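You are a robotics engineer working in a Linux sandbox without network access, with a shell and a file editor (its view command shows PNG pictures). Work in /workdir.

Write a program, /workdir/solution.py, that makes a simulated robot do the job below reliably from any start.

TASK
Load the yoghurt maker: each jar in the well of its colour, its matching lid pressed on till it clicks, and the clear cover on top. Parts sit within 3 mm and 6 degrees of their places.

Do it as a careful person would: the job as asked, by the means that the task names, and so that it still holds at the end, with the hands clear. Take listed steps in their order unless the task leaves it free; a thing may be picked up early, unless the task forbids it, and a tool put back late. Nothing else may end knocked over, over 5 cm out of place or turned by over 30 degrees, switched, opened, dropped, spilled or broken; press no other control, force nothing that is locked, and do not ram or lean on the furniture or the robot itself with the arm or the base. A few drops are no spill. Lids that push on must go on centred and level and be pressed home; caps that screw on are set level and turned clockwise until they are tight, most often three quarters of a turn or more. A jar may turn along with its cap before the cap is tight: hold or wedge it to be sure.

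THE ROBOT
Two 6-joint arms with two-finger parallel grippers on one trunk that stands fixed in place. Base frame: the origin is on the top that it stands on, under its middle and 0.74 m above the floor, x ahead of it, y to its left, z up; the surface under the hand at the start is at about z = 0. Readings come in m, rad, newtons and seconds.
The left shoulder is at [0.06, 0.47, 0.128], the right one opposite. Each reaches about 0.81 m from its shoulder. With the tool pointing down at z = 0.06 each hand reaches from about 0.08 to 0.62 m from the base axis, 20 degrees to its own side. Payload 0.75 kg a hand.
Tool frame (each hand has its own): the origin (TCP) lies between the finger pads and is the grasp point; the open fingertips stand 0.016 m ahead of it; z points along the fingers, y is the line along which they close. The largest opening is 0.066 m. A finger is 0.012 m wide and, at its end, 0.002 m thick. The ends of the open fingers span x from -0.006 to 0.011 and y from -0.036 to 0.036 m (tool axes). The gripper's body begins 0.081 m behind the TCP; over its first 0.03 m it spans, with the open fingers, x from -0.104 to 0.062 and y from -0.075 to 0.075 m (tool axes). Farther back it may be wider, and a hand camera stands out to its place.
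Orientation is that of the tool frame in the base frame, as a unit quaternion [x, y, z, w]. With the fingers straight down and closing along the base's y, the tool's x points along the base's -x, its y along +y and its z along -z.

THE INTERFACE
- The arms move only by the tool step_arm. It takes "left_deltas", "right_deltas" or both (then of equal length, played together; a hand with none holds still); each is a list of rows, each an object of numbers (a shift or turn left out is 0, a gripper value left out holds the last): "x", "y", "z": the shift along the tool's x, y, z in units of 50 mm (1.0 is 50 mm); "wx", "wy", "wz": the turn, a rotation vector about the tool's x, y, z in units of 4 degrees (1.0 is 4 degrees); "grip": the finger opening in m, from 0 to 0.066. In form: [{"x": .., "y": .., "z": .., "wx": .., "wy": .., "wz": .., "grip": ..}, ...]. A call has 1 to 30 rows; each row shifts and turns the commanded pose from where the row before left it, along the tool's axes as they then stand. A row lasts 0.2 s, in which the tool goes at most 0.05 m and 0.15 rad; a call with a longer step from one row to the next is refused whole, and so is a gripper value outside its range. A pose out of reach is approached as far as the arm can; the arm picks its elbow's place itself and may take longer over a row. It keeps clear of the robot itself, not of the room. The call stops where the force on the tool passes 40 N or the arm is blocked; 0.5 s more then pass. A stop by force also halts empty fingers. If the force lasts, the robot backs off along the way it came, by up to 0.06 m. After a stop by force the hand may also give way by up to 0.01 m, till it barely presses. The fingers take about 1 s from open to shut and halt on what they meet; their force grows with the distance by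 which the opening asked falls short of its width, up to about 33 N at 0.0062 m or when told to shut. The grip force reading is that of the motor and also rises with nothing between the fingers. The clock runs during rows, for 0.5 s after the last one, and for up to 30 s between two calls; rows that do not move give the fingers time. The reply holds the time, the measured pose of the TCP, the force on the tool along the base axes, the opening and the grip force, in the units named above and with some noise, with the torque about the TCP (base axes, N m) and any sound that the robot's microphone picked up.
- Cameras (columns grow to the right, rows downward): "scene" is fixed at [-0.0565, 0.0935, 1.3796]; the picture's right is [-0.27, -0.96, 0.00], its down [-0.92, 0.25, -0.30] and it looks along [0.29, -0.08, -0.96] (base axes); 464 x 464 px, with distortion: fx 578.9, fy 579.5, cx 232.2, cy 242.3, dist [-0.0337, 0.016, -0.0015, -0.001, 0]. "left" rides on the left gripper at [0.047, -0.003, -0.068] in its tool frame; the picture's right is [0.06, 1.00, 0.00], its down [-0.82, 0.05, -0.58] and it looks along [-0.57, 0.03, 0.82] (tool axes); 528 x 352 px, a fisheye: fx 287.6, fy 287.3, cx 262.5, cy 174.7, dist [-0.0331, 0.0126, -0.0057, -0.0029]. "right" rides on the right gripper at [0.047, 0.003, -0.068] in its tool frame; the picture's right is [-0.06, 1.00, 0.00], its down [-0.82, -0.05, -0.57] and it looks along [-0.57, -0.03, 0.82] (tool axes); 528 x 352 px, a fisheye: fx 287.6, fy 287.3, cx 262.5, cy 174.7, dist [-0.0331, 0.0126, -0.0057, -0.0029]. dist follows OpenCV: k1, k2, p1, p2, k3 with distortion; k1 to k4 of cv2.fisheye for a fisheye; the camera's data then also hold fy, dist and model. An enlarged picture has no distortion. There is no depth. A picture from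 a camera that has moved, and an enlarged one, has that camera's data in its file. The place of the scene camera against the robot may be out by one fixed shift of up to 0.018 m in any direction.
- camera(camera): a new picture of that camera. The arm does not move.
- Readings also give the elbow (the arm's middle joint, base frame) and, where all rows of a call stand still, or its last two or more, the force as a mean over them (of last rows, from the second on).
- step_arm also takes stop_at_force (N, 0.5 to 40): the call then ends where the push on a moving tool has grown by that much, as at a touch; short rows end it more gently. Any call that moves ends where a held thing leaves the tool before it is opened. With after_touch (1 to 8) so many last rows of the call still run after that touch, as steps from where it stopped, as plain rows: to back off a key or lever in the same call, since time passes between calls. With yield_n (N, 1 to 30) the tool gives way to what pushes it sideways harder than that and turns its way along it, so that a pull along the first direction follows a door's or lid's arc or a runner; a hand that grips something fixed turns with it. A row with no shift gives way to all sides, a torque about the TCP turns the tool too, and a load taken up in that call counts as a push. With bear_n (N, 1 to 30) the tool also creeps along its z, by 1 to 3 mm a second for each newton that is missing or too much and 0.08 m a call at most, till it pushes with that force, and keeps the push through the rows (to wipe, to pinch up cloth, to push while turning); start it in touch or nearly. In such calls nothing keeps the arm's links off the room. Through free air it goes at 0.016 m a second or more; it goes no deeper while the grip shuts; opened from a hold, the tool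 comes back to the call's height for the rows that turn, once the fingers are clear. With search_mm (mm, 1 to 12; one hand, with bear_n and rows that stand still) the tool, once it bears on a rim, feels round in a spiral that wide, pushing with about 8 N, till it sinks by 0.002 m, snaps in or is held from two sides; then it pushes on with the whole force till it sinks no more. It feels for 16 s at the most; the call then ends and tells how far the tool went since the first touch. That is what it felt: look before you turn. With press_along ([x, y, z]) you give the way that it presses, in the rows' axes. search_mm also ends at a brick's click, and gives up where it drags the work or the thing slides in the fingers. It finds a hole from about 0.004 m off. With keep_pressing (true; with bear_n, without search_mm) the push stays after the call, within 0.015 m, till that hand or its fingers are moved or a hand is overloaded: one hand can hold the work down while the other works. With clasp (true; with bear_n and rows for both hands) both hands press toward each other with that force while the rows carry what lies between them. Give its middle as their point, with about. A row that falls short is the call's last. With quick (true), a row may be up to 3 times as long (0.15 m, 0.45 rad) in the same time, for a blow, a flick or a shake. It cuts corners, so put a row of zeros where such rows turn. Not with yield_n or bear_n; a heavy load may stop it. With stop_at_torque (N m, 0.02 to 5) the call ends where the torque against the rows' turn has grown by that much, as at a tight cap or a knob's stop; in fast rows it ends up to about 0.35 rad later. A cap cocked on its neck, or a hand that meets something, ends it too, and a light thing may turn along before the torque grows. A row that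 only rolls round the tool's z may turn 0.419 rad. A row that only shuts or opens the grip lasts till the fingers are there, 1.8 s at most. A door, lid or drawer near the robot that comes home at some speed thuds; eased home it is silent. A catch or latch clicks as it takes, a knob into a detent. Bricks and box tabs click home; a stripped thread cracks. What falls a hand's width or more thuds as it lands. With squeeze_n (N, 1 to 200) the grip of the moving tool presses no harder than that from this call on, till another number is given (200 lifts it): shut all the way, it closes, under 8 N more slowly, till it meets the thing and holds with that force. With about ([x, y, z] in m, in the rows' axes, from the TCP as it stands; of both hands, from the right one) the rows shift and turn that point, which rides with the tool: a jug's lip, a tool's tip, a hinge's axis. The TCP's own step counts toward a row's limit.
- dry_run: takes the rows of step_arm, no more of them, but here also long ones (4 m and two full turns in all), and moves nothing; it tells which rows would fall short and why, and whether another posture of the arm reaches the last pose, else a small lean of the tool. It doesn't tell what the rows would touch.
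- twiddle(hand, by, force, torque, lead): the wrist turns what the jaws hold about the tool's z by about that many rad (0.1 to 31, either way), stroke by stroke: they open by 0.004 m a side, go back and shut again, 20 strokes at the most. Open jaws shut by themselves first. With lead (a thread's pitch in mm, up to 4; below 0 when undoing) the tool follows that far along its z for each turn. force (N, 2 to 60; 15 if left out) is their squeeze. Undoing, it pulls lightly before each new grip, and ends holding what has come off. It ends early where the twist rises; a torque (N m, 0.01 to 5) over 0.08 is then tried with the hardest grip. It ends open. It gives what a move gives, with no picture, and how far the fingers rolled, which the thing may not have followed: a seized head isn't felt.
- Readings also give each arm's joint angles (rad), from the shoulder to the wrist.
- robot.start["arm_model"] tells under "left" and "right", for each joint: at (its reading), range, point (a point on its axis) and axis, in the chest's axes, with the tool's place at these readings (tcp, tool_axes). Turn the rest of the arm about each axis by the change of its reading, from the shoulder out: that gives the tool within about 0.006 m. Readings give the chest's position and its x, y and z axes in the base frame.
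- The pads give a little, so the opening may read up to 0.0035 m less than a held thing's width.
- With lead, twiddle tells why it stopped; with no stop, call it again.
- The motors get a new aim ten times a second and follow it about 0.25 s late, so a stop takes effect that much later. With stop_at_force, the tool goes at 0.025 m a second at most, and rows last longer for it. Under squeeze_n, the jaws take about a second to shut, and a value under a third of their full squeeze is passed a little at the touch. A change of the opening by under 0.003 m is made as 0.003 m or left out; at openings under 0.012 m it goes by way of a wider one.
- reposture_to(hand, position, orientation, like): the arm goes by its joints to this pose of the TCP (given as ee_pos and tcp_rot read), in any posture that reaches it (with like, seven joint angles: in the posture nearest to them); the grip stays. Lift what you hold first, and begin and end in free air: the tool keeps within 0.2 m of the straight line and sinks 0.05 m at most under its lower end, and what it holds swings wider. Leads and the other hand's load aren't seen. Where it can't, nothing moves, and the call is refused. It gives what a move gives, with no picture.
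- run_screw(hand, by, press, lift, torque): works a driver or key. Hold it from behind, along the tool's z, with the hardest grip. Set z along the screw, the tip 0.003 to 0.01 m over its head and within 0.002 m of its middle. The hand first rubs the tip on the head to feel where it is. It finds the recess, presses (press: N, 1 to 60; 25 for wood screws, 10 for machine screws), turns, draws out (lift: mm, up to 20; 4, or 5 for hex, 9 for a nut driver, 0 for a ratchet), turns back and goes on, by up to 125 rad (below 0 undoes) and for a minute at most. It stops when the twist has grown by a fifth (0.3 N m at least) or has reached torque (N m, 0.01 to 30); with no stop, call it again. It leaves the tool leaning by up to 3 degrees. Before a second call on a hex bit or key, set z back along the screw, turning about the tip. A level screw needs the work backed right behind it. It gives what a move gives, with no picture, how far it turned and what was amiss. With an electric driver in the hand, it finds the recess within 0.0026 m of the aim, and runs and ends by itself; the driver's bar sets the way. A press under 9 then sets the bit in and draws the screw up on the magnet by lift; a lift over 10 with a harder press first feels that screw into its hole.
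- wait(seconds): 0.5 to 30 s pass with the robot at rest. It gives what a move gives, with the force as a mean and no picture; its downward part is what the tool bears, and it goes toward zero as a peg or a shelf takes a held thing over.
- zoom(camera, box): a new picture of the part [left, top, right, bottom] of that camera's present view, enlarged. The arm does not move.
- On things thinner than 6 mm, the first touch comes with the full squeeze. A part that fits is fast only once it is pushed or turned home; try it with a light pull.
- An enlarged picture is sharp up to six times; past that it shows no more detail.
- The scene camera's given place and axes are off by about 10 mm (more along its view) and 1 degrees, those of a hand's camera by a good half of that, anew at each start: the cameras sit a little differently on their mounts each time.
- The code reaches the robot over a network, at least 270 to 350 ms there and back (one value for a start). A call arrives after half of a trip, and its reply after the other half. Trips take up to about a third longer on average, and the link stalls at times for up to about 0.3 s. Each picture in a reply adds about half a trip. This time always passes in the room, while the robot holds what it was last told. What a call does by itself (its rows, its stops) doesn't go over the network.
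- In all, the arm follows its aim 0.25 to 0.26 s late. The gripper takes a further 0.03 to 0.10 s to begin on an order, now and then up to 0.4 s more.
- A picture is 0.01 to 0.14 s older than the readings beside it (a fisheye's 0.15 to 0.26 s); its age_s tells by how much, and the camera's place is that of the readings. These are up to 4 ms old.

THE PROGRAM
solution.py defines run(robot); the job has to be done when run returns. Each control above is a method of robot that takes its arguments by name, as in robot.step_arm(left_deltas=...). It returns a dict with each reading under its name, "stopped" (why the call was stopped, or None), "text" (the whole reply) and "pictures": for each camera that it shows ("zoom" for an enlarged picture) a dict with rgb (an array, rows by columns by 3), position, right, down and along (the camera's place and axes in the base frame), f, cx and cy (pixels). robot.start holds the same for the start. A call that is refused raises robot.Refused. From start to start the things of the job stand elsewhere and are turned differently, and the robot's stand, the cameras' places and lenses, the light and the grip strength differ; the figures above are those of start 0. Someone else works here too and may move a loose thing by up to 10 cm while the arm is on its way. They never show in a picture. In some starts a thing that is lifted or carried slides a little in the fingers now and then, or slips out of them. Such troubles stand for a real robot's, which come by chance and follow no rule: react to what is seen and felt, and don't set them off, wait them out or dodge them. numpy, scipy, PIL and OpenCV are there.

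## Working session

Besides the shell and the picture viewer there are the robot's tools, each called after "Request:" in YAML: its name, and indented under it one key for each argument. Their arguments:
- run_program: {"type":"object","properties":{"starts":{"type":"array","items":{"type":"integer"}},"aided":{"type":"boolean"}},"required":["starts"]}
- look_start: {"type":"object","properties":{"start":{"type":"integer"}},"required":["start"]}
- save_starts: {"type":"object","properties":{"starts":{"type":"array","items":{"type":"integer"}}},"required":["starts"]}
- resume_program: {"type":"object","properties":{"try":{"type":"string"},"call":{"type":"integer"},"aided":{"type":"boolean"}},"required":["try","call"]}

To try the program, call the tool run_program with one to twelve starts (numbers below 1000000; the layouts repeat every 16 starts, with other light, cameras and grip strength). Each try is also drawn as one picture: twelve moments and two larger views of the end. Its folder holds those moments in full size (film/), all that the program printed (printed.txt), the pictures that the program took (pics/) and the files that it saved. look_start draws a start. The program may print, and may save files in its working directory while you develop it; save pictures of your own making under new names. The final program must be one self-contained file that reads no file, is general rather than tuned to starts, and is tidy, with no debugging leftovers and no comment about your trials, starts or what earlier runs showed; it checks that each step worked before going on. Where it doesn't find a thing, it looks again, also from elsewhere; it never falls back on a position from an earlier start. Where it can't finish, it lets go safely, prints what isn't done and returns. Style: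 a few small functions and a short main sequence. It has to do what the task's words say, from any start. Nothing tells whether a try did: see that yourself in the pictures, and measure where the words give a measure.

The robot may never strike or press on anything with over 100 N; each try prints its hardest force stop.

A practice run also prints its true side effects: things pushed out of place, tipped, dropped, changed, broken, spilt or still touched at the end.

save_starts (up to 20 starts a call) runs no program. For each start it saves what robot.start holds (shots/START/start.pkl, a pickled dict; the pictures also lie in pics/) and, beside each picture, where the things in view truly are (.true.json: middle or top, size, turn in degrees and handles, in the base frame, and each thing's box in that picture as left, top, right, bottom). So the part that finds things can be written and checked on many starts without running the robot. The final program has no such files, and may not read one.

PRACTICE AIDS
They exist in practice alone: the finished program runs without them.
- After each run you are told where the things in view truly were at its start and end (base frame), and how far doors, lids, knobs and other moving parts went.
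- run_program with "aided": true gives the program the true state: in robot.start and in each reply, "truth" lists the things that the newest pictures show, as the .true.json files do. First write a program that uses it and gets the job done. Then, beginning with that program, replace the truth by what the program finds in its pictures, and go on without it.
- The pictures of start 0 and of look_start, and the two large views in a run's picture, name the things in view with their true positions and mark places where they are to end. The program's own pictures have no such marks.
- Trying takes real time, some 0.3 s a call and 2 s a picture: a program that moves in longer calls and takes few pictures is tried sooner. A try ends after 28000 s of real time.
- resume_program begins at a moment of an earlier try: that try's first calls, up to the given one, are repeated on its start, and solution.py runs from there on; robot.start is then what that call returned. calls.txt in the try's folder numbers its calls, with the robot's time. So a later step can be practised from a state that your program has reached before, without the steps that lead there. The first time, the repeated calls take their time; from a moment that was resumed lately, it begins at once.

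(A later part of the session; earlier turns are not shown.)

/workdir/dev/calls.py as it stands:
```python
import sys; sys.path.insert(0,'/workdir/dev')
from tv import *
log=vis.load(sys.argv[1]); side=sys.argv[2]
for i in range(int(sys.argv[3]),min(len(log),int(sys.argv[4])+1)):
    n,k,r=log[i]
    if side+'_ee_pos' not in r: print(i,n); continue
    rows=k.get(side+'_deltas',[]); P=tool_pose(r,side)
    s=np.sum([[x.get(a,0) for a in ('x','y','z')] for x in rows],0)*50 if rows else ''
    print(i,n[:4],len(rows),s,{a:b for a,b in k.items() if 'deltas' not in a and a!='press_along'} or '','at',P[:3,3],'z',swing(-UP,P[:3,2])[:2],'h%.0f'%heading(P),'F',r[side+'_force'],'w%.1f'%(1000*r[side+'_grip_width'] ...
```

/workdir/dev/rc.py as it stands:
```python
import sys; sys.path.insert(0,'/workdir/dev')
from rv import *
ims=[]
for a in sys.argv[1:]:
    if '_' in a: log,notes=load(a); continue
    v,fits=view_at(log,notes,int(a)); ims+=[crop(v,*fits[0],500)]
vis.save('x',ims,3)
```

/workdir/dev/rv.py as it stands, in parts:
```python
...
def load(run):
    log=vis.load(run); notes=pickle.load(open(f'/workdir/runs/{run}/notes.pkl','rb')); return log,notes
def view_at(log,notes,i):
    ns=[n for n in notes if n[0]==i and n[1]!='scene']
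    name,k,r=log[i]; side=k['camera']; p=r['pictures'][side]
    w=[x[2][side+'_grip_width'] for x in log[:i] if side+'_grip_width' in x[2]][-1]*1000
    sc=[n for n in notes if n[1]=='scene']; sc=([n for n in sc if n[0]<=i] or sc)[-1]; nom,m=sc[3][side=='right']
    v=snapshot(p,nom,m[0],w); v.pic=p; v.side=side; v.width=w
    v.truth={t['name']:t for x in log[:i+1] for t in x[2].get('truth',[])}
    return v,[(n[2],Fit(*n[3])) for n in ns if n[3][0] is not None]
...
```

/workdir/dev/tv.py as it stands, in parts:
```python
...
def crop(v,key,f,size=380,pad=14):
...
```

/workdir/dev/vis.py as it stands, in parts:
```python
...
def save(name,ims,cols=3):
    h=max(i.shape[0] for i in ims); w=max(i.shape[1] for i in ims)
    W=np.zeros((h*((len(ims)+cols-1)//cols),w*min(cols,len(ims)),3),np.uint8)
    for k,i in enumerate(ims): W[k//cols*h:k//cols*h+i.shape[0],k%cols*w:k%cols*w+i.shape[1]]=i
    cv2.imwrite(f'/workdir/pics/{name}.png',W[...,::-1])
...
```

Request:
run_program:
  starts: [3,4,8,9,10,11,12,13]
  aided: true

```text
start 3: the program ran to its end; ended at 416 s after 238 calls; force stops 0; side effects: none; picture: runs/014_start3/film.png
truly, at the start (base frame, m): yoghurt maker middle [0.353, -0.105, 0.025], turned -17.0 degrees; cherry yoghurt jar middle [0.404, 0.07, 0.046], turned 26.0 degrees; blueberry yoghurt jar middle [0.455, 0.253, 0.046], turned -63.0 degrees; lemon yoghurt jar middle [0.345, 0.258, 0.046], turned -90.0 degrees; apple yoghurt jar middle [0.451, 0.165, 0.046], turned 17.0 degrees; clear cover middle [0.309, -0.372, 0.041], turned 32.0 degrees; red jar lid middle [0.347, 0.18, 0.018], turned -2.0 degrees; blue jar lid middle [0.3, 0.106, 0.018], turned -177.0 degrees; yellow jar lid middle [0.211, 0.306, 0.013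], turned 157.0 degrees; green jar lid middle [0.233, 0.18, 0.018], turned -88.0 degrees; yoghurt board middle [0.345, 0.175, 0.005], turned -90.0 degrees; yoghurt leaflet middle [0.609, -0.088, 0.133], turned -92.0 degrees; light switch rocker middle [0.735, 0.4, 0.353], turned to -7.0 degrees (shut -7.0, open 7.0)
truly, at the end (base frame, m): yoghurt maker middle [0.353, -0.105, 0.025], turned -17.0 degrees; cherry yoghurt jar middle [0.403, -0.078, 0.05], turned 94.0 degrees; blueberry yoghurt jar middle [0.328, -0.056, 0.05], turned -2.0 degrees; lemon yoghurt jar middle [0.345, 0.258, 0.046], turned -90.0 degrees; apple yoghurt jar middle [0.162, -0.018, 0.036], turned 17.0 degrees; clear cover middle [0.309, -0.372, 0.041], turned 32.0 degrees; red jar lid middle [0.347, 0.18, 0.018], turned -2.0 degrees; blue jar lid middle [0.3, 0.106, 0.018], turned -177.0 degrees; yellow jar lid middle [0.211, 0.306, 0.013], turned 157.0 degrees; green jar lid middle [0.233, 0.18, 0.018], turned -88.0 degrees; yoghurt board middle [0.345, 0.175, 0.005], turned -90.0 degrees
truly, parts that move: light switch rocker turns from -7 (shut) to 7 (open) degrees: -7 at the start, -7 to -7 on the way, -7 at the end
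Starting afresh: the green jar is not where it was
Starting afresh: the green jar is not where it was
Starting afresh: the green jar is not where it was
Starting afresh: the green jar is not where it was
Not done: green jar, yellow jar, blue lid, red lid, green lid, yellow lid, cover

start 4: the program ran to its end; ended at 1019 s after 653 calls; force stops 0; side effects: none; picture: runs/014_start4/film.png
truly, at the start (base frame, m): yoghurt maker middle [0.321, -0.103, 0.025], turned -73.0 degrees; cherry yoghurt jar middle [0.424, 0.098, 0.046], turned -94.0 degrees; blueberry yoghurt jar middle [0.47, 0.293, 0.046], turned 178.0 degrees; lemon yoghurt jar middle [0.384, 0.298, 0.046], turned 6.0 degrees; apple yoghurt jar middle [0.339, 0.194, 0.046], turned -162.0 degrees; clear cover middle [0.301, -0.423, 0.041], turned -164.0 degrees; red jar lid middle [0.214, 0.195, 0.016], turned 35.0 degrees; blue jar lid middle [0.259, 0.109, 0.018], turned 86.0 degrees; yellow jar lid middle [0.302, 0.286, 0.018], turned -77.0 degrees; green jar lid middle [0.457, 0.179, 0.018], turned 139.0 degrees; yoghurt leaflet middle [0.616, -0.096, 0.133], turned -90.0 degrees; yoghurt board middle [0.347, 0.186, 0.005], turned -94.0 degrees; light switch rocker middle [0.735, 0.4, 0.353], turned to -7.0 degrees (shut -7.0, open 7.0)
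truly, at the end (base frame, m): yoghurt maker middle [0.322, -0.103, 0.025], turned -73.0 degrees; cherry yoghurt jar middle [0.37, -0.129, 0.05], turned 126.0 degrees; blueberry yoghurt jar middle [0.349, -0.054, 0.05], turned -26.0 degrees; lemon yoghurt jar middle [0.271, -0.076, 0.05], turned -36.0 degrees; apple yoghurt jar middle [0.296, -0.152, 0.05], turned -134.0 degrees; clear cover middle [0.301, -0.423, 0.041], turned -164.0 degrees; red jar lid middle [0.37, -0.129, 0.084], turned 79.0 degrees; blue jar lid middle [0.349, -0.054, 0.084], turned 37.0 degrees; yellow jar lid middle [0.302, 0.285, 0.018], turned -77.0 degrees; green jar lid middle [0.296, -0.152, 0.085], turned 157.0 degrees; yoghurt board middle [0.347, 0.186, 0.005], turned -94.0 degrees
truly, parts that move: light switch rocker turns from -7 (shut) to 7 (open) degrees: -7 at the start, -7 to -7 on the way, -7 at the end
Starting afresh: the blue jar is not where it was
Starting afresh: the blue jar does not go home
Starting afresh: the red jar does not go home
Starting afresh: the green lid left the hand
Not done: green lid, yellow lid, cover

start 8: the program ran to its end; ended at 710 s after 432 calls; force stops 0; side effects: none; picture: runs/014_start8/film.png
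truly, at the start (base frame, m): yoghurt maker middle [0.333, -0.112, 0.025], turned -70.0 degrees; cherry yoghurt jar middle [0.437, 0.135, 0.046], turned 170.0 degrees; blueberry yoghurt jar middle [0.526, 0.291, 0.025], turned -94.0 degrees; lemon yoghurt jar middle [0.313, 0.31, 0.046], turned 65.0 degrees; apple yoghurt jar middle [0.336, 0.2, 0.046], turned -139.0 degrees; clear cover middle [0.294, -0.361, 0.041], turned -92.0 degrees; red jar lid middle [0.346, 0.098, 0.018], turned 79.0 degrees; blue jar lid middle [0.261, 0.107, 0.018], turned 90.0 degrees; yellow jar lid middle [0.209, 0.305, 0.014], turned -93.0 degrees; green jar lid middle [0.241, 0.182, 0.018], turned -162.0 degrees; yoghurt board middle [0.344, 0.191, 0.005], turned -90.0 degrees; yoghurt leaflet middle [0.606, -0.003, 0.133], turned -89.0 degrees; light switch rocker middle [0.735, 0.4, 0.353], turned to -7.0 degrees (shut -7.0, open 7.0)
truly, at the end (base frame, m): yoghurt maker middle [0.333, -0.112, 0.025], turned -70.0 degrees; cherry yoghurt jar middle [0.384, -0.135, 0.05], turned 104.0 degrees; blueberry yoghurt jar middle [0.358, -0.062, 0.05], turned -134.0 degrees; lemon yoghurt jar middle [0.283, -0.089, 0.05], turned 54.0 degrees; apple yoghurt jar middle [0.31, -0.162, 0.05], turned -123.0 degrees; clear cover middle [0.294, -0.361, 0.041], turned -92.0 degrees; red jar lid middle [0.346, 0.098, 0.018], turned 79.0 degrees; blue jar lid middle [0.261, 0.107, 0.018], turned 90.0 degrees; yellow jar lid middle [0.209, 0.305, 0.014], turned -93.0 degrees; green jar lid middle [0.241, 0.182, 0.018], turned -162.0 degrees; yoghurt board middle [0.344, 0.191, 0.005], turned -90.0 degrees
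truly, parts that move: light switch rocker turns from -7 (shut) to 7 (open) degrees: -7 at the start, -7 to -7 on the way, -7 at the end
Starting afresh: the blue jar is not where it was
Starting afresh: the blue jar is not where it was
Starting afresh: the yellow jar is not where it was
Starting afresh: the yellow jar is not where it was
Not done: yellow jar, blue lid, red lid, green lid, yellow lid, cover

start 9: the program ran to its end; ended at 687 s after 442 calls; force stops 0; side effects: none; picture: runs/014_start9/film.png
truly, at the start (base frame, m): yoghurt maker middle [0.256, -0.078, 0.025], turned 1.0 degrees; cherry yoghurt jar middle [0.465, 0.102, 0.046], turned 130.0 degrees; blueberry yoghurt jar middle [0.415, 0.356, 0.025], turned -4.0 degrees; lemon yoghurt jar middle [0.324, 0.293, 0.046], turned 3.0 degrees; apple yoghurt jar middle [0.428, 0.175, 0.046], turned -90.0 degrees; clear cover middle [0.276, -0.371, 0.041], turned 43.0 degrees; red jar lid middle [0.441, 0.021, 0.008], turned -77.0 degrees; blue jar lid middle [0.262, 0.092, 0.018], turned 90.0 degrees; yellow jar lid middle [0.232, 0.263, 0.018], turned -9.0 degrees; green jar lid middle [0.332, 0.166, 0.018], turned -16.0 degrees; yoghurt leaflet middle [0.615, -0.085, 0.133], turned -90.0 degrees; yoghurt board middle [0.345, 0.175, 0.005], turned -90.0 degrees
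truly, at the end (base frame, m): yoghurt maker middle [0.257, -0.078, 0.025], turned 1.0 degrees; cherry yoghurt jar middle [0.295, -0.039, 0.05], turned 155.0 degrees; blueberry yoghurt jar middle [0.215, -0.039, 0.05], turned -164.0 degrees; lemon yoghurt jar middle [0.218, -0.117, 0.05], turned -60.0 degrees; apple yoghurt jar middle [0.298, -0.116, 0.05], turned -76.0 degrees; clear cover middle [0.257, -0.076, 0.083], turned 61.0 degrees; red jar lid middle [0.295, -0.039, 0.084], turned -54.0 degrees; blue jar lid middle [0.215, -0.039, 0.084], turned 138.0 degrees; yellow jar lid middle [0.218, -0.117, 0.084], turned -137.0 degrees; green jar lid middle [0.298, -0.116, 0.084], turned 13.0 degrees; yoghurt board middle [0.345, 0.175, 0.005], turned -90.0 degrees
truly, parts that move: light switch rocker turns from -7 (shut) to 7 (open) degrees: -7 at the start, -7 to -7 on the way, -7 at the end
Starting afresh: the blue jar is not where it was
The yoghurt maker is loaded.

start 10: the program ran to its end; ended at 871 s after 495 calls; force stops 0; side effects: none; picture: runs/014_start10/film.png
truly, at the start (base frame, m): yoghurt maker middle [0.293, -0.133, 0.025], turned -87.0 degrees; cherry yoghurt jar middle [0.349, 0.183, 0.046], turned 158.0 degrees; blueberry yoghurt jar middle [0.46, 0.291, 0.046], turned -162.0 degrees; lemon yoghurt jar middle [0.378, 0.293, 0.046], turned -142.0 degrees; apple yoghurt jar middle [0.429, 0.188, 0.046], turned -130.0 degrees; clear cover middle [0.314, -0.388, 0.041], turned -169.0 degrees; red jar lid middle [0.465, 0.083, 0.018], turned 56.0 degrees; blue jar lid middle [0.336, 0.075, 0.018], turned -10.0 degrees; yellow jar lid middle [0.208, 0.262, 0.015], turned 9.0 degrees; green jar lid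 middle [0.262, 0.175, 0.018], turned 90.0 degrees; yoghurt board middle [0.345, 0.175, 0.005], turned -90.0 degrees; yoghurt leaflet middle [0.617, -0.082, 0.133], turned -91.0 degrees; light switch rocker middle [0.735, 0.4, 0.353], turned to -7.0 degrees (shut -7.0, open 7.0)
truly, at the end (base frame, m): yoghurt maker middle [0.293, -0.133, 0.025], turned -87.0 degrees; cherry yoghurt jar middle [0.334, -0.17, 0.05], turned -112.0 degrees; blueberry yoghurt jar middle [0.33, -0.092, 0.05], turned -26.0 degrees; lemon yoghurt jar middle [0.252, -0.096, 0.05], turned 170.0 degrees; apple yoghurt jar middle [0.256, -0.176, 0.05], turned 5.0 degrees; clear cover middle [0.314, -0.388, 0.041], turned -169.0 degrees; red jar lid middle [0.334, -0.17, 0.084], turned 20.0 degrees; blue jar lid middle [0.33, -0.092, 0.084], turned -70.0 degrees; yellow jar lid middle [0.252, -0.096, 0.084], turned 127.0 degrees; green jar lid middle [0.256, -0.176, 0.084], turned 135.0 degrees; yoghurt board middle [0.345, 0.175, 0.005], turned -90.0 degrees
truly, parts that move: light switch rocker turns from -7 (shut) to 7 (open) degrees: -7 at the start, -7 to -7 on the way, -7 at the end
Starting afresh: the green jar is not where it was
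Starting afresh: the yellow lid left the hand
Starting afresh: the yellow lid is nowhere to be seen
Starting afresh: the yellow lid is nowhere to be seen
Not done: yellow lid, cover

start 11: the program ran to its end; ended at 722 s after 454 calls; force stops 0; side effects: none; picture: runs/014_start11/film.png
truly, at the start (base frame, m): yoghurt maker middle [0.312, -0.101, 0.025], turned -83.0 degrees; cherry yoghurt jar middle [0.439, 0.064, 0.046], turned -153.0 degrees; blueberry yoghurt jar middle [0.536, 0.234, 0.025], turned -102.0 degrees; lemon yoghurt jar middle [0.35, 0.296, 0.046], turned 159.0 degrees; apple yoghurt jar middle [0.416, 0.175, 0.046], turned -97.0 degrees; clear cover middle [0.258, -0.373, 0.041], turned -64.0 degrees; red jar lid middle [0.348, 0.097, 0.018], turned -109.0 degrees; blue jar lid middle [0.241, 0.113, 0.018], turned 83.0 degrees; yellow jar lid middle [0.213, 0.279, 0.016], turned 105.0 degrees; green jar lid middle [0.34, 0.215, 0.018], turned 134.0 degrees; yoghurt board middle [0.334, 0.185, 0.005], turned -97.0 degrees; yoghurt leaflet middle [0.603, -0.126, 0.133], turned -95.0 degrees; light switch rocker middle [0.735, 0.4, 0.353], turned to -7.0 degrees (shut -7.0, open 7.0)
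truly, at the end (base frame, m): yoghurt maker middle [0.312, -0.101, 0.025], turned -83.0 degrees; cherry yoghurt jar middle [0.355, -0.136, 0.05], turned -156.0 degrees; blueberry yoghurt jar middle [0.347, -0.058, 0.05], turned 165.0 degrees; lemon yoghurt jar middle [0.268, -0.068, 0.05], turned 105.0 degrees; apple yoghurt jar middle [0.278, -0.146, 0.05], turned -70.0 degrees; clear cover middle [0.312, -0.101, 0.083], turned 6.0 degrees; red jar lid middle [0.355, -0.136, 0.084], turned 11.0 degrees; blue jar lid middle [0.347, -0.058, 0.084], turned 35.0 degrees; yellow jar lid middle [0.268, -0.068, 0.084], turned -127.0 degrees; green jar lid middle [0.278, -0.146, 0.084], turned -176.0 degrees; yoghurt board middle [0.334, 0.185, 0.005], turned -97.0 degrees; yoghurt leaflet middle [0.603, -0.126, 0.133], turned -95.0 degrees
truly, parts that move: light switch rocker turns from -7 (shut) to 7 (open) degrees: -7 at the start, -7 to -7 on the way, -7 at the end
The yoghurt maker is loaded.

start 12: the program ran to its end; ended at 730 s after 431 calls; force stops 0; side effects: none; picture: runs/014_start12/film.png
truly, at the start (base frame, m): yoghurt maker middle [0.285, -0.122, 0.025], turned -107.0 degrees; cherry yoghurt jar middle [0.404, 0.095, 0.046], turned -104.0 degrees; blueberry yoghurt jar middle [0.468, 0.302, 0.046], turned 19.0 degrees; lemon yoghurt jar middle [0.347, 0.372, 0.025], turned 8.0 degrees; apple yoghurt jar middle [0.436, 0.182, 0.046], turned -87.0 degrees; clear cover middle [0.27, -0.392, 0.041], turned 53.0 degrees; red jar lid middle [0.224, 0.087, 0.016], turned 87.0 degrees; blue jar lid middle [0.363, 0.167, 0.018], turned 12.0 degrees; yellow jar lid middle [0.262, 0.313, 0.014], turned 174.0 degrees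; green jar lid middle [0.254, 0.204, 0.018], turned 26.0 degrees; yoghurt board middle [0.353, 0.178, 0.005], turned -87.0 degrees; yoghurt leaflet middle [0.6, -0.042, 0.133], turned -90.0 degrees; light switch rocker middle [0.735, 0.4, 0.353], turned to -7.0 degrees (shut -7.0, open 7.0)
truly, at the end (base frame, m): yoghurt maker middle [0.285, -0.122, 0.025], turned -107.0 degrees; cherry yoghurt jar middle [0.311, -0.171, 0.05], turned -52.0 degrees; blueberry yoghurt jar middle [0.334, -0.096, 0.05], turned 170.0 degrees; lemon yoghurt jar middle [0.259, -0.074, 0.05], turned -7.0 degrees; apple yoghurt jar middle [0.236, -0.15, 0.05], turned -40.0 degrees; clear cover middle [0.285, -0.121, 0.083], turned 155.0 degrees; red jar lid middle [0.311, -0.171, 0.084], turned 81.0 degrees; blue jar lid middle [0.334, -0.096, 0.084], turned 124.0 degrees; yellow jar lid middle [0.259, -0.074, 0.084], turned 36.0 degrees; green jar lid middle [0.236, -0.15, 0.084], turned -37.0 degrees; yoghurt board middle [0.353, 0.178, 0.005], turned -87.0 degrees
truly, parts that move: light switch rocker turns from -7 (shut) to 7 (open) degrees: -7 at the start, -7 to -7 on the way, -7 at the end
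The yoghurt maker is loaded.

start 13: the program ran to its end; ended at 774 s after 476 calls; force stops 0; side effects: none; picture: runs/014_start13/film.png
truly, at the start (base frame, m): yoghurt maker middle [0.333, -0.108, 0.025], turned -112.0 degrees; cherry yoghurt jar middle [0.43, 0.089, 0.046], turned -97.0 degrees; blueberry yoghurt jar middle [0.506, 0.35, 0.025], turned 170.0 degrees; lemon yoghurt jar middle [0.367, 0.264, 0.046], turned -97.0 degrees; apple yoghurt jar middle [0.44, 0.172, 0.046], turned -97.0 degrees; clear cover middle [0.331, -0.382, 0.041], turned 27.0 degrees; red jar lid middle [0.348, 0.099, 0.018], turned 83.0 degrees; blue jar lid middle [0.351, 0.175, 0.018], turned -87.0 degrees; yellow jar lid middle [0.257, 0.296, 0.018], turned 49.0 degrees; green jar lid middle [0.245, 0.121, 0.018], turned -103.0 degrees; yoghurt leaflet middle [0.616, -0.103, 0.133], turned -88.0 degrees; yoghurt board middle [0.357, 0.181, 0.005], turned -97.0 degrees; light switch rocker middle [0.735, 0.4, 0.353], turned to -7.0 degrees (shut -7.0, open 7.0)
truly, at the end (base frame, m): yoghurt maker middle [0.333, -0.108, 0.025], turned -112.0 degrees; cherry yoghurt jar middle [0.355, -0.159, 0.05], turned -97.0 degrees; blueberry yoghurt jar middle [0.383, -0.087, 0.05], turned 10.0 degrees; lemon yoghurt jar middle [0.312, -0.057, 0.05], turned -170.0 degrees; apple yoghurt jar middle [0.282, -0.131, 0.05], turned -76.0 degrees; clear cover middle [0.333, -0.109, 0.083], turned 25.0 degrees; red jar lid middle [0.355, -0.159, 0.084], turned 93.0 degrees; blue jar lid middle [0.383, -0.087, 0.084], turned 120.0 degrees; yellow jar lid middle [0.312, -0.057, 0.084], turned -10.0 degrees; green jar lid middle [0.282, -0.131, 0.084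], turned 157.0 degrees; yoghurt board middle [0.357, 0.181, 0.005], turned -97.0 degrees
truly, parts that move: light switch rocker turns from -7 (shut) to 7 (open) degrees: -7 at the start, -7 to -7 on the way, -7 at the end
Starting afresh: the cover left the hand
The yoghurt maker is loaded.
```

```bash
cd /workdir; for s in 3 4 8 9 10 13; do echo "== $s"; grep "^\[" runs/014_start$s/trace.txt | grep -v "track maker" | grep -B5 -E "TROUBLE|PRINT Start" | grep -v "PRINT" | cut -c1-135 | head -44; done
```

```text
== 3
[128]  bear (3, 2.6) {} moved [ -0.5  -0.1 -23.1] F [-0.7, -2.7, 12.6]
[131]  set down [165.2 -14.4  35.3] (array([162., -18.,  36.]), 0)
[131] PLAN green jar right tilt 0 roll 0 to [ 377.8 -151.1   14.6] final cost [2.8 0.9]
[135]   track green jar s73 q3 [-2.1 -1.5  0.3 -0.  -0.   0. ]
[137]   track green jar s38 q1 [-1.7  1.   0.3 -0.1 -0.6  0. ]
[137]  TROUBLE the green jar is not where it was
[179] SURVEY missing [] [(array([ 3.9, -1.7, -5.2]), np.float64(0.97)), (array([-10.1,  -2.6,   2.2]), np.float64(0.97))]
[179] PLAN green jar right tilt 0 roll 0 to [ 379.6 -157.5   15.1] final cost [2.1 0.9]
[182]   track green jar s64 q4 [-5.1 -7.8  6.4  0.1 -0.3 -0. ]
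[184]   track green jar s29 q1 [-0.9  0.2 -6.5 -0.3  0.6 -0. ]
[184]  TROUBLE the green jar is not where it was
[206] SURVEY missing [] [(array([ 3.9, -1.7, -5.2]), np.float64(0.97)), (array([-10.1,  -2.6,   2.2]), np.float64(0.97))]
[206] PLAN green jar right tilt 0 roll 0 to [ 379.  -157.7   14.4] final cost [2.1 0.9]
[208]   track green jar s64 q4 [-2.3 -1.  -0.2 -0.7 -0.3  0. ]
[210]   track green jar s39 q1 [ 0.   0.6 -7.3  0.  -0.6  0. ]
[210]  TROUBLE the green jar is not where it was
[231] SURVEY missing [] [(array([ 3.9, -1.7, -5.2]), np.float64(0.97)), (array([-10.2,  -2.7,   2.1]), np.float64(0.97))]
[231] PLAN green jar right tilt 0 roll 0 to [ 378.8 -159.1   14.4] final cost [2.1 0.9]
[233]   track green jar s74 q4 [-3.1 -0.5  4.  -0.1 -0.2  0. ]
[235]   track green jar s41 q1 [-0.8  0.6 -6.7  0.1 -0.   0. ]
[235]  TROUBLE the green jar is not where it was
== 4
[37]  bear (3, 2.6) {} moved [  0.6  -0.4 -15.3] F [-1.0, 1.6, 4.0]
[40]  set down [153.6  -0.9  39.3] (array([162.,   0.,  36.]), 0)
[40] PLAN blue jar right tilt 0 roll 0 to [346.  -57.7  16.6] final cost [9.8 0.9]
[44]   track blue jar s71 q20 [ 18.9 -16.   -2.8  -3.4  -0.6   0. ]
[46]   track blue jar s6 q0 [-7.6 -8.  -6.8 -0.2  0.6 -0. ]
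[46]  TROUBLE the blue jar is not where it was
--
[173]   track blue jar s31 q3 [ 3.7  4.2  2.3  1.  -3.2  0.1]
[173]    off [-5.9  7.8 14.3] t1.6 true [  2.7 -13.4  31. ] t51 Fz 5.1
[175]  bear (8, 1.4) {} moved [ 1.  -0.6  0.4] F [-6.9, 3.7, 9.3]
[176]   track blue jar s30 q0 [-0.6 -3.2  3.8 -3.4  0.1 -0.1]
[176]    off [-5.7  5.7 13.8] t0.1 true [  2.9 -12.   32. ] t50 Fz 9.3
[176]  TROUBLE the blue jar does not go home
[180]   track blue jar s20 q0 [ 1.2 -0.8 -0.1 -0.1  0.3 -0. ]
[182]  bear (3, 2.6) {} moved [  0.5   0.3 -16.1] F [-0.2, 0.2, 2.2]
[185]  set down [ 107.5 -132.7   37.4] (array([  96., -135.,   25.]), 90)
--
[305]   track red jar s48 q12 [ 0.2 -0.5  0.1 -0.7 -0.2  0. ]
[305]    off [ 1.  -1.5  7.8] t0.6 true [0.  1.1 0. ] t1 Fz 6.4
[307]  bear (8, 1.4) {} moved [ 0.5  0.5 -0.3] F [-4.0, -5.0, 8.9]
[308]   track red jar s50 q13 [-0.4 -0.8  0.6 -1.   0.5 -0. ]
[308]    off [ 0.5 -1.7  7.7] t1.4 true [-0.4  1.3  0. ] t0 Fz 8.9
[308]  TROUBLE the red jar does not go home
[314]  bear (3, 2.6) {} moved [ -0.2   0.4 -11.7] F [-0.6, 2.0, 6.1]
[317]  set down [ 104.8 -131.6   44.7] (array([  97., -122.,   36.]), 0)
--
[647]    ! step_arm stopped in row 6 (right hand): the force on the tool changed by as much as was asked; the commanded pose now l None
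[647]  press 20 False F [-0.6, -1.5, -0.2] [0.3 0.4 1. ] t1
[648]    ! step_arm stopped in row 10 (right hand): the force on the tool changed by as much as was asked; the commanded pose now  None
[648]  press 28 False F [0.1, -0.7, -1.6] [-0.7  1.4  1. ] t0
[649]    ! step_arm stopped in row 13 (right hand): the force on the tool changed by as much as was asked; the commanded pose now  None
[649]  TROUBLE the green lid left the hand
== 8
[34]   track blue jar s58 q15 [ 1.  -0.1  5.4 -0.4 -3.9 -0.7]
[36]   track blue jar s54 q3 [ 2.2  1.3 -4.9  0.1  0.3  0.3]
[38]   track blue jar s51 q13 [ 8.9 -0.7 -7.7 -0.5 -1.3 -1.5]
[40]   track blue jar s57 q2 [ 1.4  0.6 -0.6 -0.1 -0.8 -0.2]
[42]   track blue jar s44 q2 [ 1.4  0.5 -0.1 -0.1 -0.3 -0.2]
[42]  TROUBLE the blue jar is not where it was
--
[71]  took False w 65.9 
[71] PLAN blue jar left tilt -40 roll 180 to [150.  15.   0.]  cost [163.9  21.2]
[75]   track blue jar s57 q27 [-2.3  0.6  1.   0.2 -1.6  0.7]
[77]   track blue jar s54 q28 [ 5.1  1.5  0.4  0.  -2.3  0.3]
[79]   track blue jar s44 q17 [ 0.9  1.3  3.5 -0.2 -4.5 -0.3]
[79]  TROUBLE the blue jar is not where it was
--
[399]    off [ 0.5 -0.7  0.3] t0.3 true [ 0.8 -0.7  0. ] t0 Fz 2.4
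[403]   track yellow jar s38 q15 [-4.4  2.5  9.6 -1.  -1.2 -0. ]
[403]  SEATED False yellow jar [-8.3  4.2  9.3] t1.3 true [ 0.8 -0.7  0. ] t0
[403] PLAN yellow jar right tilt 5 roll 345 to [294.7 -90.2  15.1] final cost [37.1 20.9]
[405]   track yellow jar s41 q8 [ 20.7 -21.1   2.8  -2.6  -1.4  -0.1]
[405]  TROUBLE the yellow jar is not where it was
[427] SURVEY missing [] [(array([0.3, 3.9, 0.5]), np.float64(0.97)), (array([ 4.8,  1.2, -2.1]), np.float64(0.97))]
[427] PLAN yellow jar right tilt 80 roll 0 to [ 130.5 -109.5   25. ]  cost [275.2  16.1]
[429]   track yellow jar s35 q3 [ 18.5 -14.2  -9.   -0.9  -1.9   1.3]
[429]  TROUBLE the yellow jar is not where it was
== 9
[22] PLAN blue jar left tilt -45 roll 180 to [ 90. 195.   0.]  cost [185.2  38.3]
[25]   track blue jar s81 q5 [-10.5   9.7 -13.    0.9   0.1  -3.8]
[27]   track blue jar s82 q5 [ 0.5 -2.   2.  -0.   0.  -0.3]
[29]   track blue jar s79 q3 [ 0.8 -1.   1.4 -0.5  0.   0.4]
[31]   track blue jar s42 q0 [-0.2 -0.5  1.4 -0.4  0.1 -0.4]
[31]  TROUBLE the blue jar is not where it was
== 10
[133]  bear (3, 2.6) {} moved [  0.1  -0.1 -20.3] F [0.6, -2.0, 9.2]
[136]  set down [152.5  -0.9  36.3] (array([157.,  -1.,  36.]), 0)
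[136] PLAN green jar right tilt 0 roll 0 to [ 257.2 -171.4   13.3] final cost [3.2 0.9]
[140]   track green jar s68 q5 [ 4.4 -1.5 -2.  -0.6  0.7  0. ]
[142]   track green jar s39 q1 [-0.7  1.5 -0.  -0.1 -0.5  0. ]
[142]  TROUBLE the green jar is not where it was
--
[418]    off [ 0.1 -0.2  2.5] t0.3 true [ 0.6 -0.5  2. ] t0 Fz 1.0
[418]  entered
[419]    ! step_arm stopped in row 7 (left hand): the force on the tool changed by as much as was asked; the commanded pose now li None
[419]  press 20 False F [-3.5, 14.1, -3.0] [ 0.6 -1.5  3. ] t1
[420]    ! step_arm stopped in row 16 (left hand): the force on the tool changed by as much as was asked; the commanded pose now l snap
[420]  TROUBLE the yellow lid left the hand
[459] SURVEY missing [('lid', 'yellow')] [(array([ 3.6,  1. , -0.9]), np.float64(0.97)), (array([-7.4, -2.5,  6.2]), np.float64(0.97))]
[495] SURVEY missing [('lid', 'yellow')] [(array([ 3.6,  1. , -0.9]), np.float64(0.97)), (array([-7.4, -2.4,  6.2]), np.float64(0.97))]
== 13
[423]   track cover s80 q49 [ 0.9 -0.8  0.4  0.1  0.1  0. ]
[425]   track cover s88 q55 [ 0.6 -0.7  0.2  0.   0.1  0. ]
[427]   track cover s92 q52 [-0.2  0.1  0.4 -0.   0.1  0. ]
[427]  took True w 27.0 [ 0.1 -0.   0.2 -0.1  0.  -0.2]
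[428]    ! step_arm stopped in row 5 (right hand): the held thing left the tool; the commanded pose is now the measured one None
[428]  TROUBLE the cover left the hand
```

```bash
cd /workdir && python dev/rc.py 014_start3 137 014_start4 46 014_start8 42 79 014_start9 31 014_start10 142
```

```text
(no output)
```

View /workdir/pics/x.png

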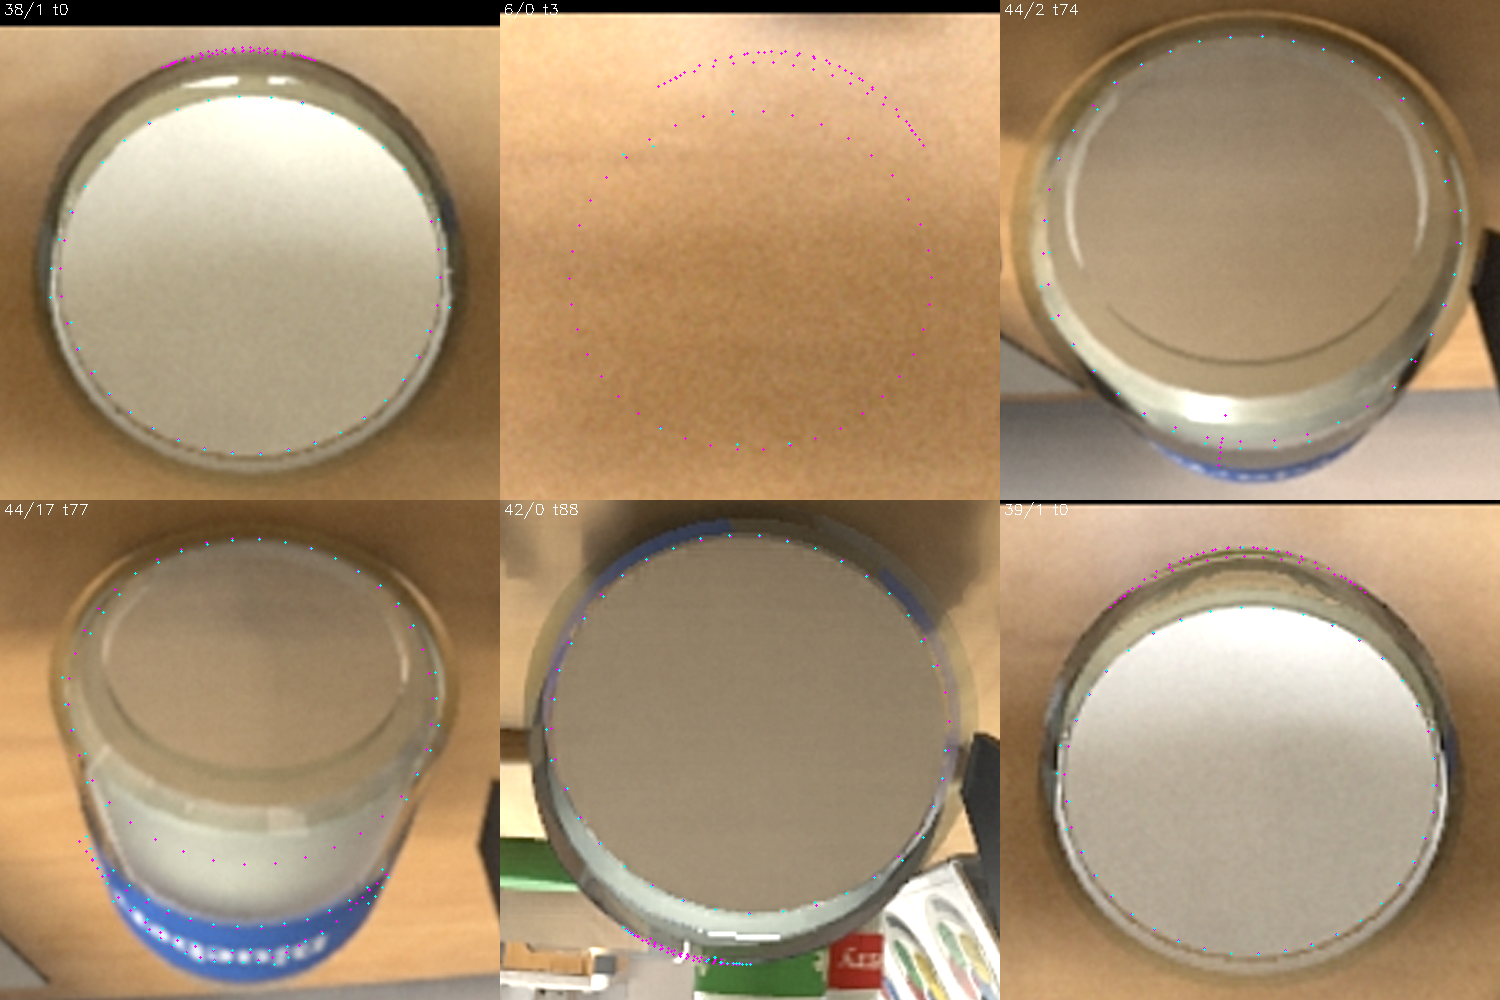

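```bash
cd /workdir && python dev/calls.py 014_start4 right 644 651 | cut -c1-200; python dev/calls.py 014_start10 left 417 422 | cut -c1-200; for s in 4 8 9 10 11 12 13; do grep -h " press " runs/014_start$s/trace.txt | awk '{printf "%s %s | ", $3,$4}'; echo; done; grep "^\[" runs/014_start4/trace.txt | grep -v "track maker" | awk -F'[][]' '$2>=68 && $2<=176' | cut -c1-120 | grep -v "track" | head -60
```

```text
644 camera
645 step 5 [-0.   2.2 10.6]  at [ 301.8 -155.2   96.7] z [ 0.4 -2.8] h55 F [0.2, -0.5, 1.8] w51.4  
646 camera
647 step 20 [ 2.7  3.  79.9] {'stop_at_force': 20} at [ 303.2 -153.3   91.5] z [ 1.2 -3.6] h55 F [-0.6, -1.5, -0.2] w51.2 stopped in row 6 (right hand): the force on the tool changed 
648 step 20 [ 4.3  3.1 79.8] {'stop_at_force': 28} at [ 305.8 -148.1   79.1] z [ 3.1 -5.1] h55 F [0.1, -0.7, -1.6] w48.6 stopped in row 10 (right hand): the force on the tool change 
649 step 20 [ 7.7  3.3 79.6] {'stop_at_force': 33} at [ 311.4 -140.5   58.3] z [ 5.8 -6.7] h55 F [-1.1, -2.1, 0.2] w43.6 stopped in row 13 (right hand): the force on the tool change 
650 step 1 [0 0 0]  at [ 313.9 -142.3   58.3] z [ 5.9 -6.6] h55 F [0.6, -1.1, -0.3] w65.4  
651 step 6 [ -9.9   0.3 -64.2]  at [ 308.4 -142.8  114.8] z [ 6.7 -7. ] h55 F [2.0, 1.4, -5.5] w65.6  
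417 step 5 [ 3.5 -1.6  8.6]  at [251.9 -96.1  97.8] z [-12.3  -8.5] h-45 F [-0.3, 4.5, 1.0] w51.2  
418 camera
419 step 20 [20.2  3.6 77.3] {'stop_at_force': 20} at [252.6 -96.8  98. ] z [-13.3  -9.1] h-45 F [-3.5, 14.1, -3.0] w51.2 stopped in row 7 (left hand): the force on the tool changed  
420 step 20 [21.8  4.2 76.9] {'stop_at_force': 28} at [ 259.6 -103.4   78.9] z [-16.8 -10.6] h-45 F [-2.8, 8.1, -1.3] w47.8 stopped in row 16 (left hand): the force on the tool changed snap
421 step 1 [0 0 0]  at [ 259.3 -103.1   79. ] z [-16.8 -10.5] h-46 F [-2.5, 8.3, -1.6] w66.0  
422 step 6 [ -5.4  -2.8 -64.6]  at [252.2 -90.6 130.9] z [-17.1 -10.8] h-45 F [4.5, -14.0, -0.7] w66.0  
20 True | 20 True | 20 False | 28 False | 

20 True | 20 True | 20 True | 20 True | 
20 True | 20 True | 20 True | 20 False | 
20 True | 20 True | 20 True | 20 False | 28 True | 
20 True | 20 True | 20 True | 20 True | 
20 True | 20 True | 20 True | 20 True | 
[68] SURVEY missing [] [(array([5.3, 0.9, 0.2]), np.float64(0.97)), (array([-4.2, -0.1, -1.4]), np.float64(0.97))]
[68] PLAN blue jar left tilt -35 roll 30 to [150.   0.   0.]  cost [163.4  28.2]
[81]  took True w 48.8 [-3.   1.4 -1.7 -0.9 -1.4 -0.9]
[86]  bear (3, 2.6) {} moved [  0.   -1.  -13.3] F [1.0, -0.6, 4.4]
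[89]  set down [152.7  -4.4  44. ] (array([149.,  -4.,  36.]), 0)
[89] PLAN blue jar right tilt 0 roll 0 to [346.7 -56.4  16.7] final cost [9.8 0.9]
[101]  took True w 49.2 [ 1.2  0.6 -0.5 -0.8  0.5  0.3]
[105]    off [-4.1  5.7 97.7] t5.2 true [-6.3  4.6 97. ] t3 Fz 2.3
[107]    off [-2.8  5.1 48.1] t2.8 true [-3.3  1.6 47. ] t2 Fz 0.8
[109]    off [-0.4  1.5 31.7] t0.4 true [-0.3 -1.4 32. ] t5 Fz -3.0
[111]    off [-1.5 -0.  27. ] t0.4 true [-0.3 -2.4 27. ] t4 Fz -0.2
[113]    off [ 1.  -0.3 29.1] t0.2 true [ 1.7 -3.4 29. ] t4 Fz -3.1
[115]    off [-1.2  3.2 24.9] t2.2 true [-0.3  0.6 24. ] t9 Fz 9.6
[117]    off [-1.   3.6 28. ] t2.6 true [ 0.7  0.6 27. ] t9 Fz -3.5
[119]    off [ 0.4 -0.4 28. ] t0.3 true [ 2.7 -4.4 27. ] t7 Fz -0.8
[121]    off [-2.3  4.1 32. ] t4.0 true [ 2.7 -3.4 26. ] t8 Fz 8.8
[123]    off [-2.   4.2 37.7] t5.3 true [ 3.7 -1.4 36. ] t8 Fz -6.6
[125]    off [-2.5  3.6 28. ] t1.7 true [ 1.7 -3.4 26. ] t13 Fz 2.4
[127]    off [-2.4  3.8 28.6] t0.9 true [ 1.7 -3.4 27. ] t14 Fz -0.8
[129]    off [-1.7  0.4 30.7] t0.3 true [ 1.7 -7.4 28. ] t15 Fz -3.7
[131]    off [ 2.4 -2.1 30.8] t0.4 true [ 5.7 -8.4 28. ] t15 Fz 1.8
[133]    off [ 2.4 -1.7 30.6] t0.3 true [ 5.7 -8.4 28. ] t15 Fz 3.7
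[135]    off [ 2.4 -1.3 30.1] t0.3 true [ 5.7 -8.4 28. ] t15 Fz 6.8
[137]    off [ 0.7  0.8 29.7] t0.6 true [ 4.7 -6.4 27. ] t15 Fz 5.9
[139]    off [-8.6 11.7 26.3] t4.5 true [-0.3 -0.4 24. ] t25 Fz 17.1
[141]    off [-5.7 12.2 24.8] t2.9 true [-1.3  1.6 24. ] t26 Fz -0.1
[143]    off [-4.1 10.6 21.9] t3.0 true [-0.3 -3.4 27. ] t27 Fz -0.5
[145]    off [ 0.3 -4.7 25.9] t0.4 true [  7.7 -17.4  31. ] t28 Fz -2.6
[147]    off [ 3.1 -3.4 27.3] t0.1 true [  9.7 -15.4  32. ] t28 Fz -4.4
[149]    off [-2.1  1.6 28.2] t0.6 true [  3.7 -11.4  34. ] t28 Fz -4.4
[151]    off [-0.9 -1.8 25.4] t0.3 true [  5.7 -14.4  30. ] t28 Fz -0.3
[153]    off [ 2.7  0.5 33.1] t0.3 true [  8.7 -12.4  38. ] t28 Fz -4.6
[155]    off [-5.6 13.9 23.4] t10.8 true [  7.7 -14.4  30. ] t28 Fz 0.7
[157]    off [-1.6  0.8 32.4] t0.3 true [  8.7 -18.4  44. ] t39 Fz -1.5
[159]    off [-0.4  0.  27.3] t0.4 true [  9.7 -19.4  39. ] t39 Fz 2.1
[161]    off [-0.1 -0.1 21.7] t0.5 true [  9.7 -19.4  34. ] t39 Fz 4.1
[163]    off [ 0.7 -1.  25.6] t0.4 true [  9.7 -20.4  38. ] t39 Fz -6.3
[165]    off [ 0.7 -0.6 29. ] t0.2 true [  9.7 -19.4  41. ] t39 Fz -4.4
[167]    off [-0.8  2.  20.9] t0.1 true [  8.7 -17.4  33. ] t39 Fz 2.9
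[167]  entered
[169]  bear (4, 1.4) {} moved [-0.9 -1.6  1.1] F [-3.1, -0.8, 5.9]
[170]    off [-1.7 10.1 10.4] t7.1 true [ 0.7 -7.4 29. ] t57 Fz 5.9
[172]  bear (6, 1.4) {} moved [ 0.  -0.2  0. ] F [-2.5, 5.6, 5.1]
[173]    off [-5.9  7.8 14.3] t1.6 true [  2.7 -13.4  31. ] t51 Fz 5.1
[175]  bear (8, 1.4) {} moved [ 1.  -0.6  0.4] F [-6.9, 3.7, 9.3]
[176]    off [-5.7  5.7 13.8] t0.1 true [  2.9 -12.   32. ] t50 Fz 9.3
[176]  TROUBLE the blue jar does not go home
```

```bash
cd /workdir && grep "^\[" runs/014_start4/trace.txt | awk -F'[][]' '$2>=92 && $2<=116' | grep "track blue" | cut -c1-100;  python - <<'EOF'
import sys; sys.path.insert(0,'/workdir/dev')
from rv import *
log,notes=load('014_start4'); ims=[]
for i in (101,105,109,115,131,161):
    v,fits=view_at(log,notes,i); f=[f for k,f in fits if k[0]=='jar'][-1]; ims.append(crop(v,('jar','blue'),f,500))
vis.save('x',ims,3)
EOF
```

```text
[93]   track blue jar s64 q4 [  9.4 -16.5   0.3  -6.1  -7.6   0.1]
[95]   track blue jar s49 q16 [-0.   4.1 -7.6  1.9  3.5 -0.1]
[97]   track blue jar s60 q17 [-3.2  2.1 -0.7  0.4  1.6 -0.1]
[99]   track blue jar s66 q17 [-1.6  1.7  0.2  0.9  0.7 -0. ]
[101]   track blue jar s67 q18 [ 0.4 -0.6  0.6 -0.2 -0.1  0. ]
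[105]   track blue jar s76 q7 [-0.1  0.8  0.1  0.7  0.4 -0. ]
[107]   track blue jar s61 q3 [ 0.   3.7  0.2  3.5 -0.1  0.1]
[115]   track blue jar s41 q4 [-0.5 -1.1  1.1 -2.5 -0.5 -0. ]
```

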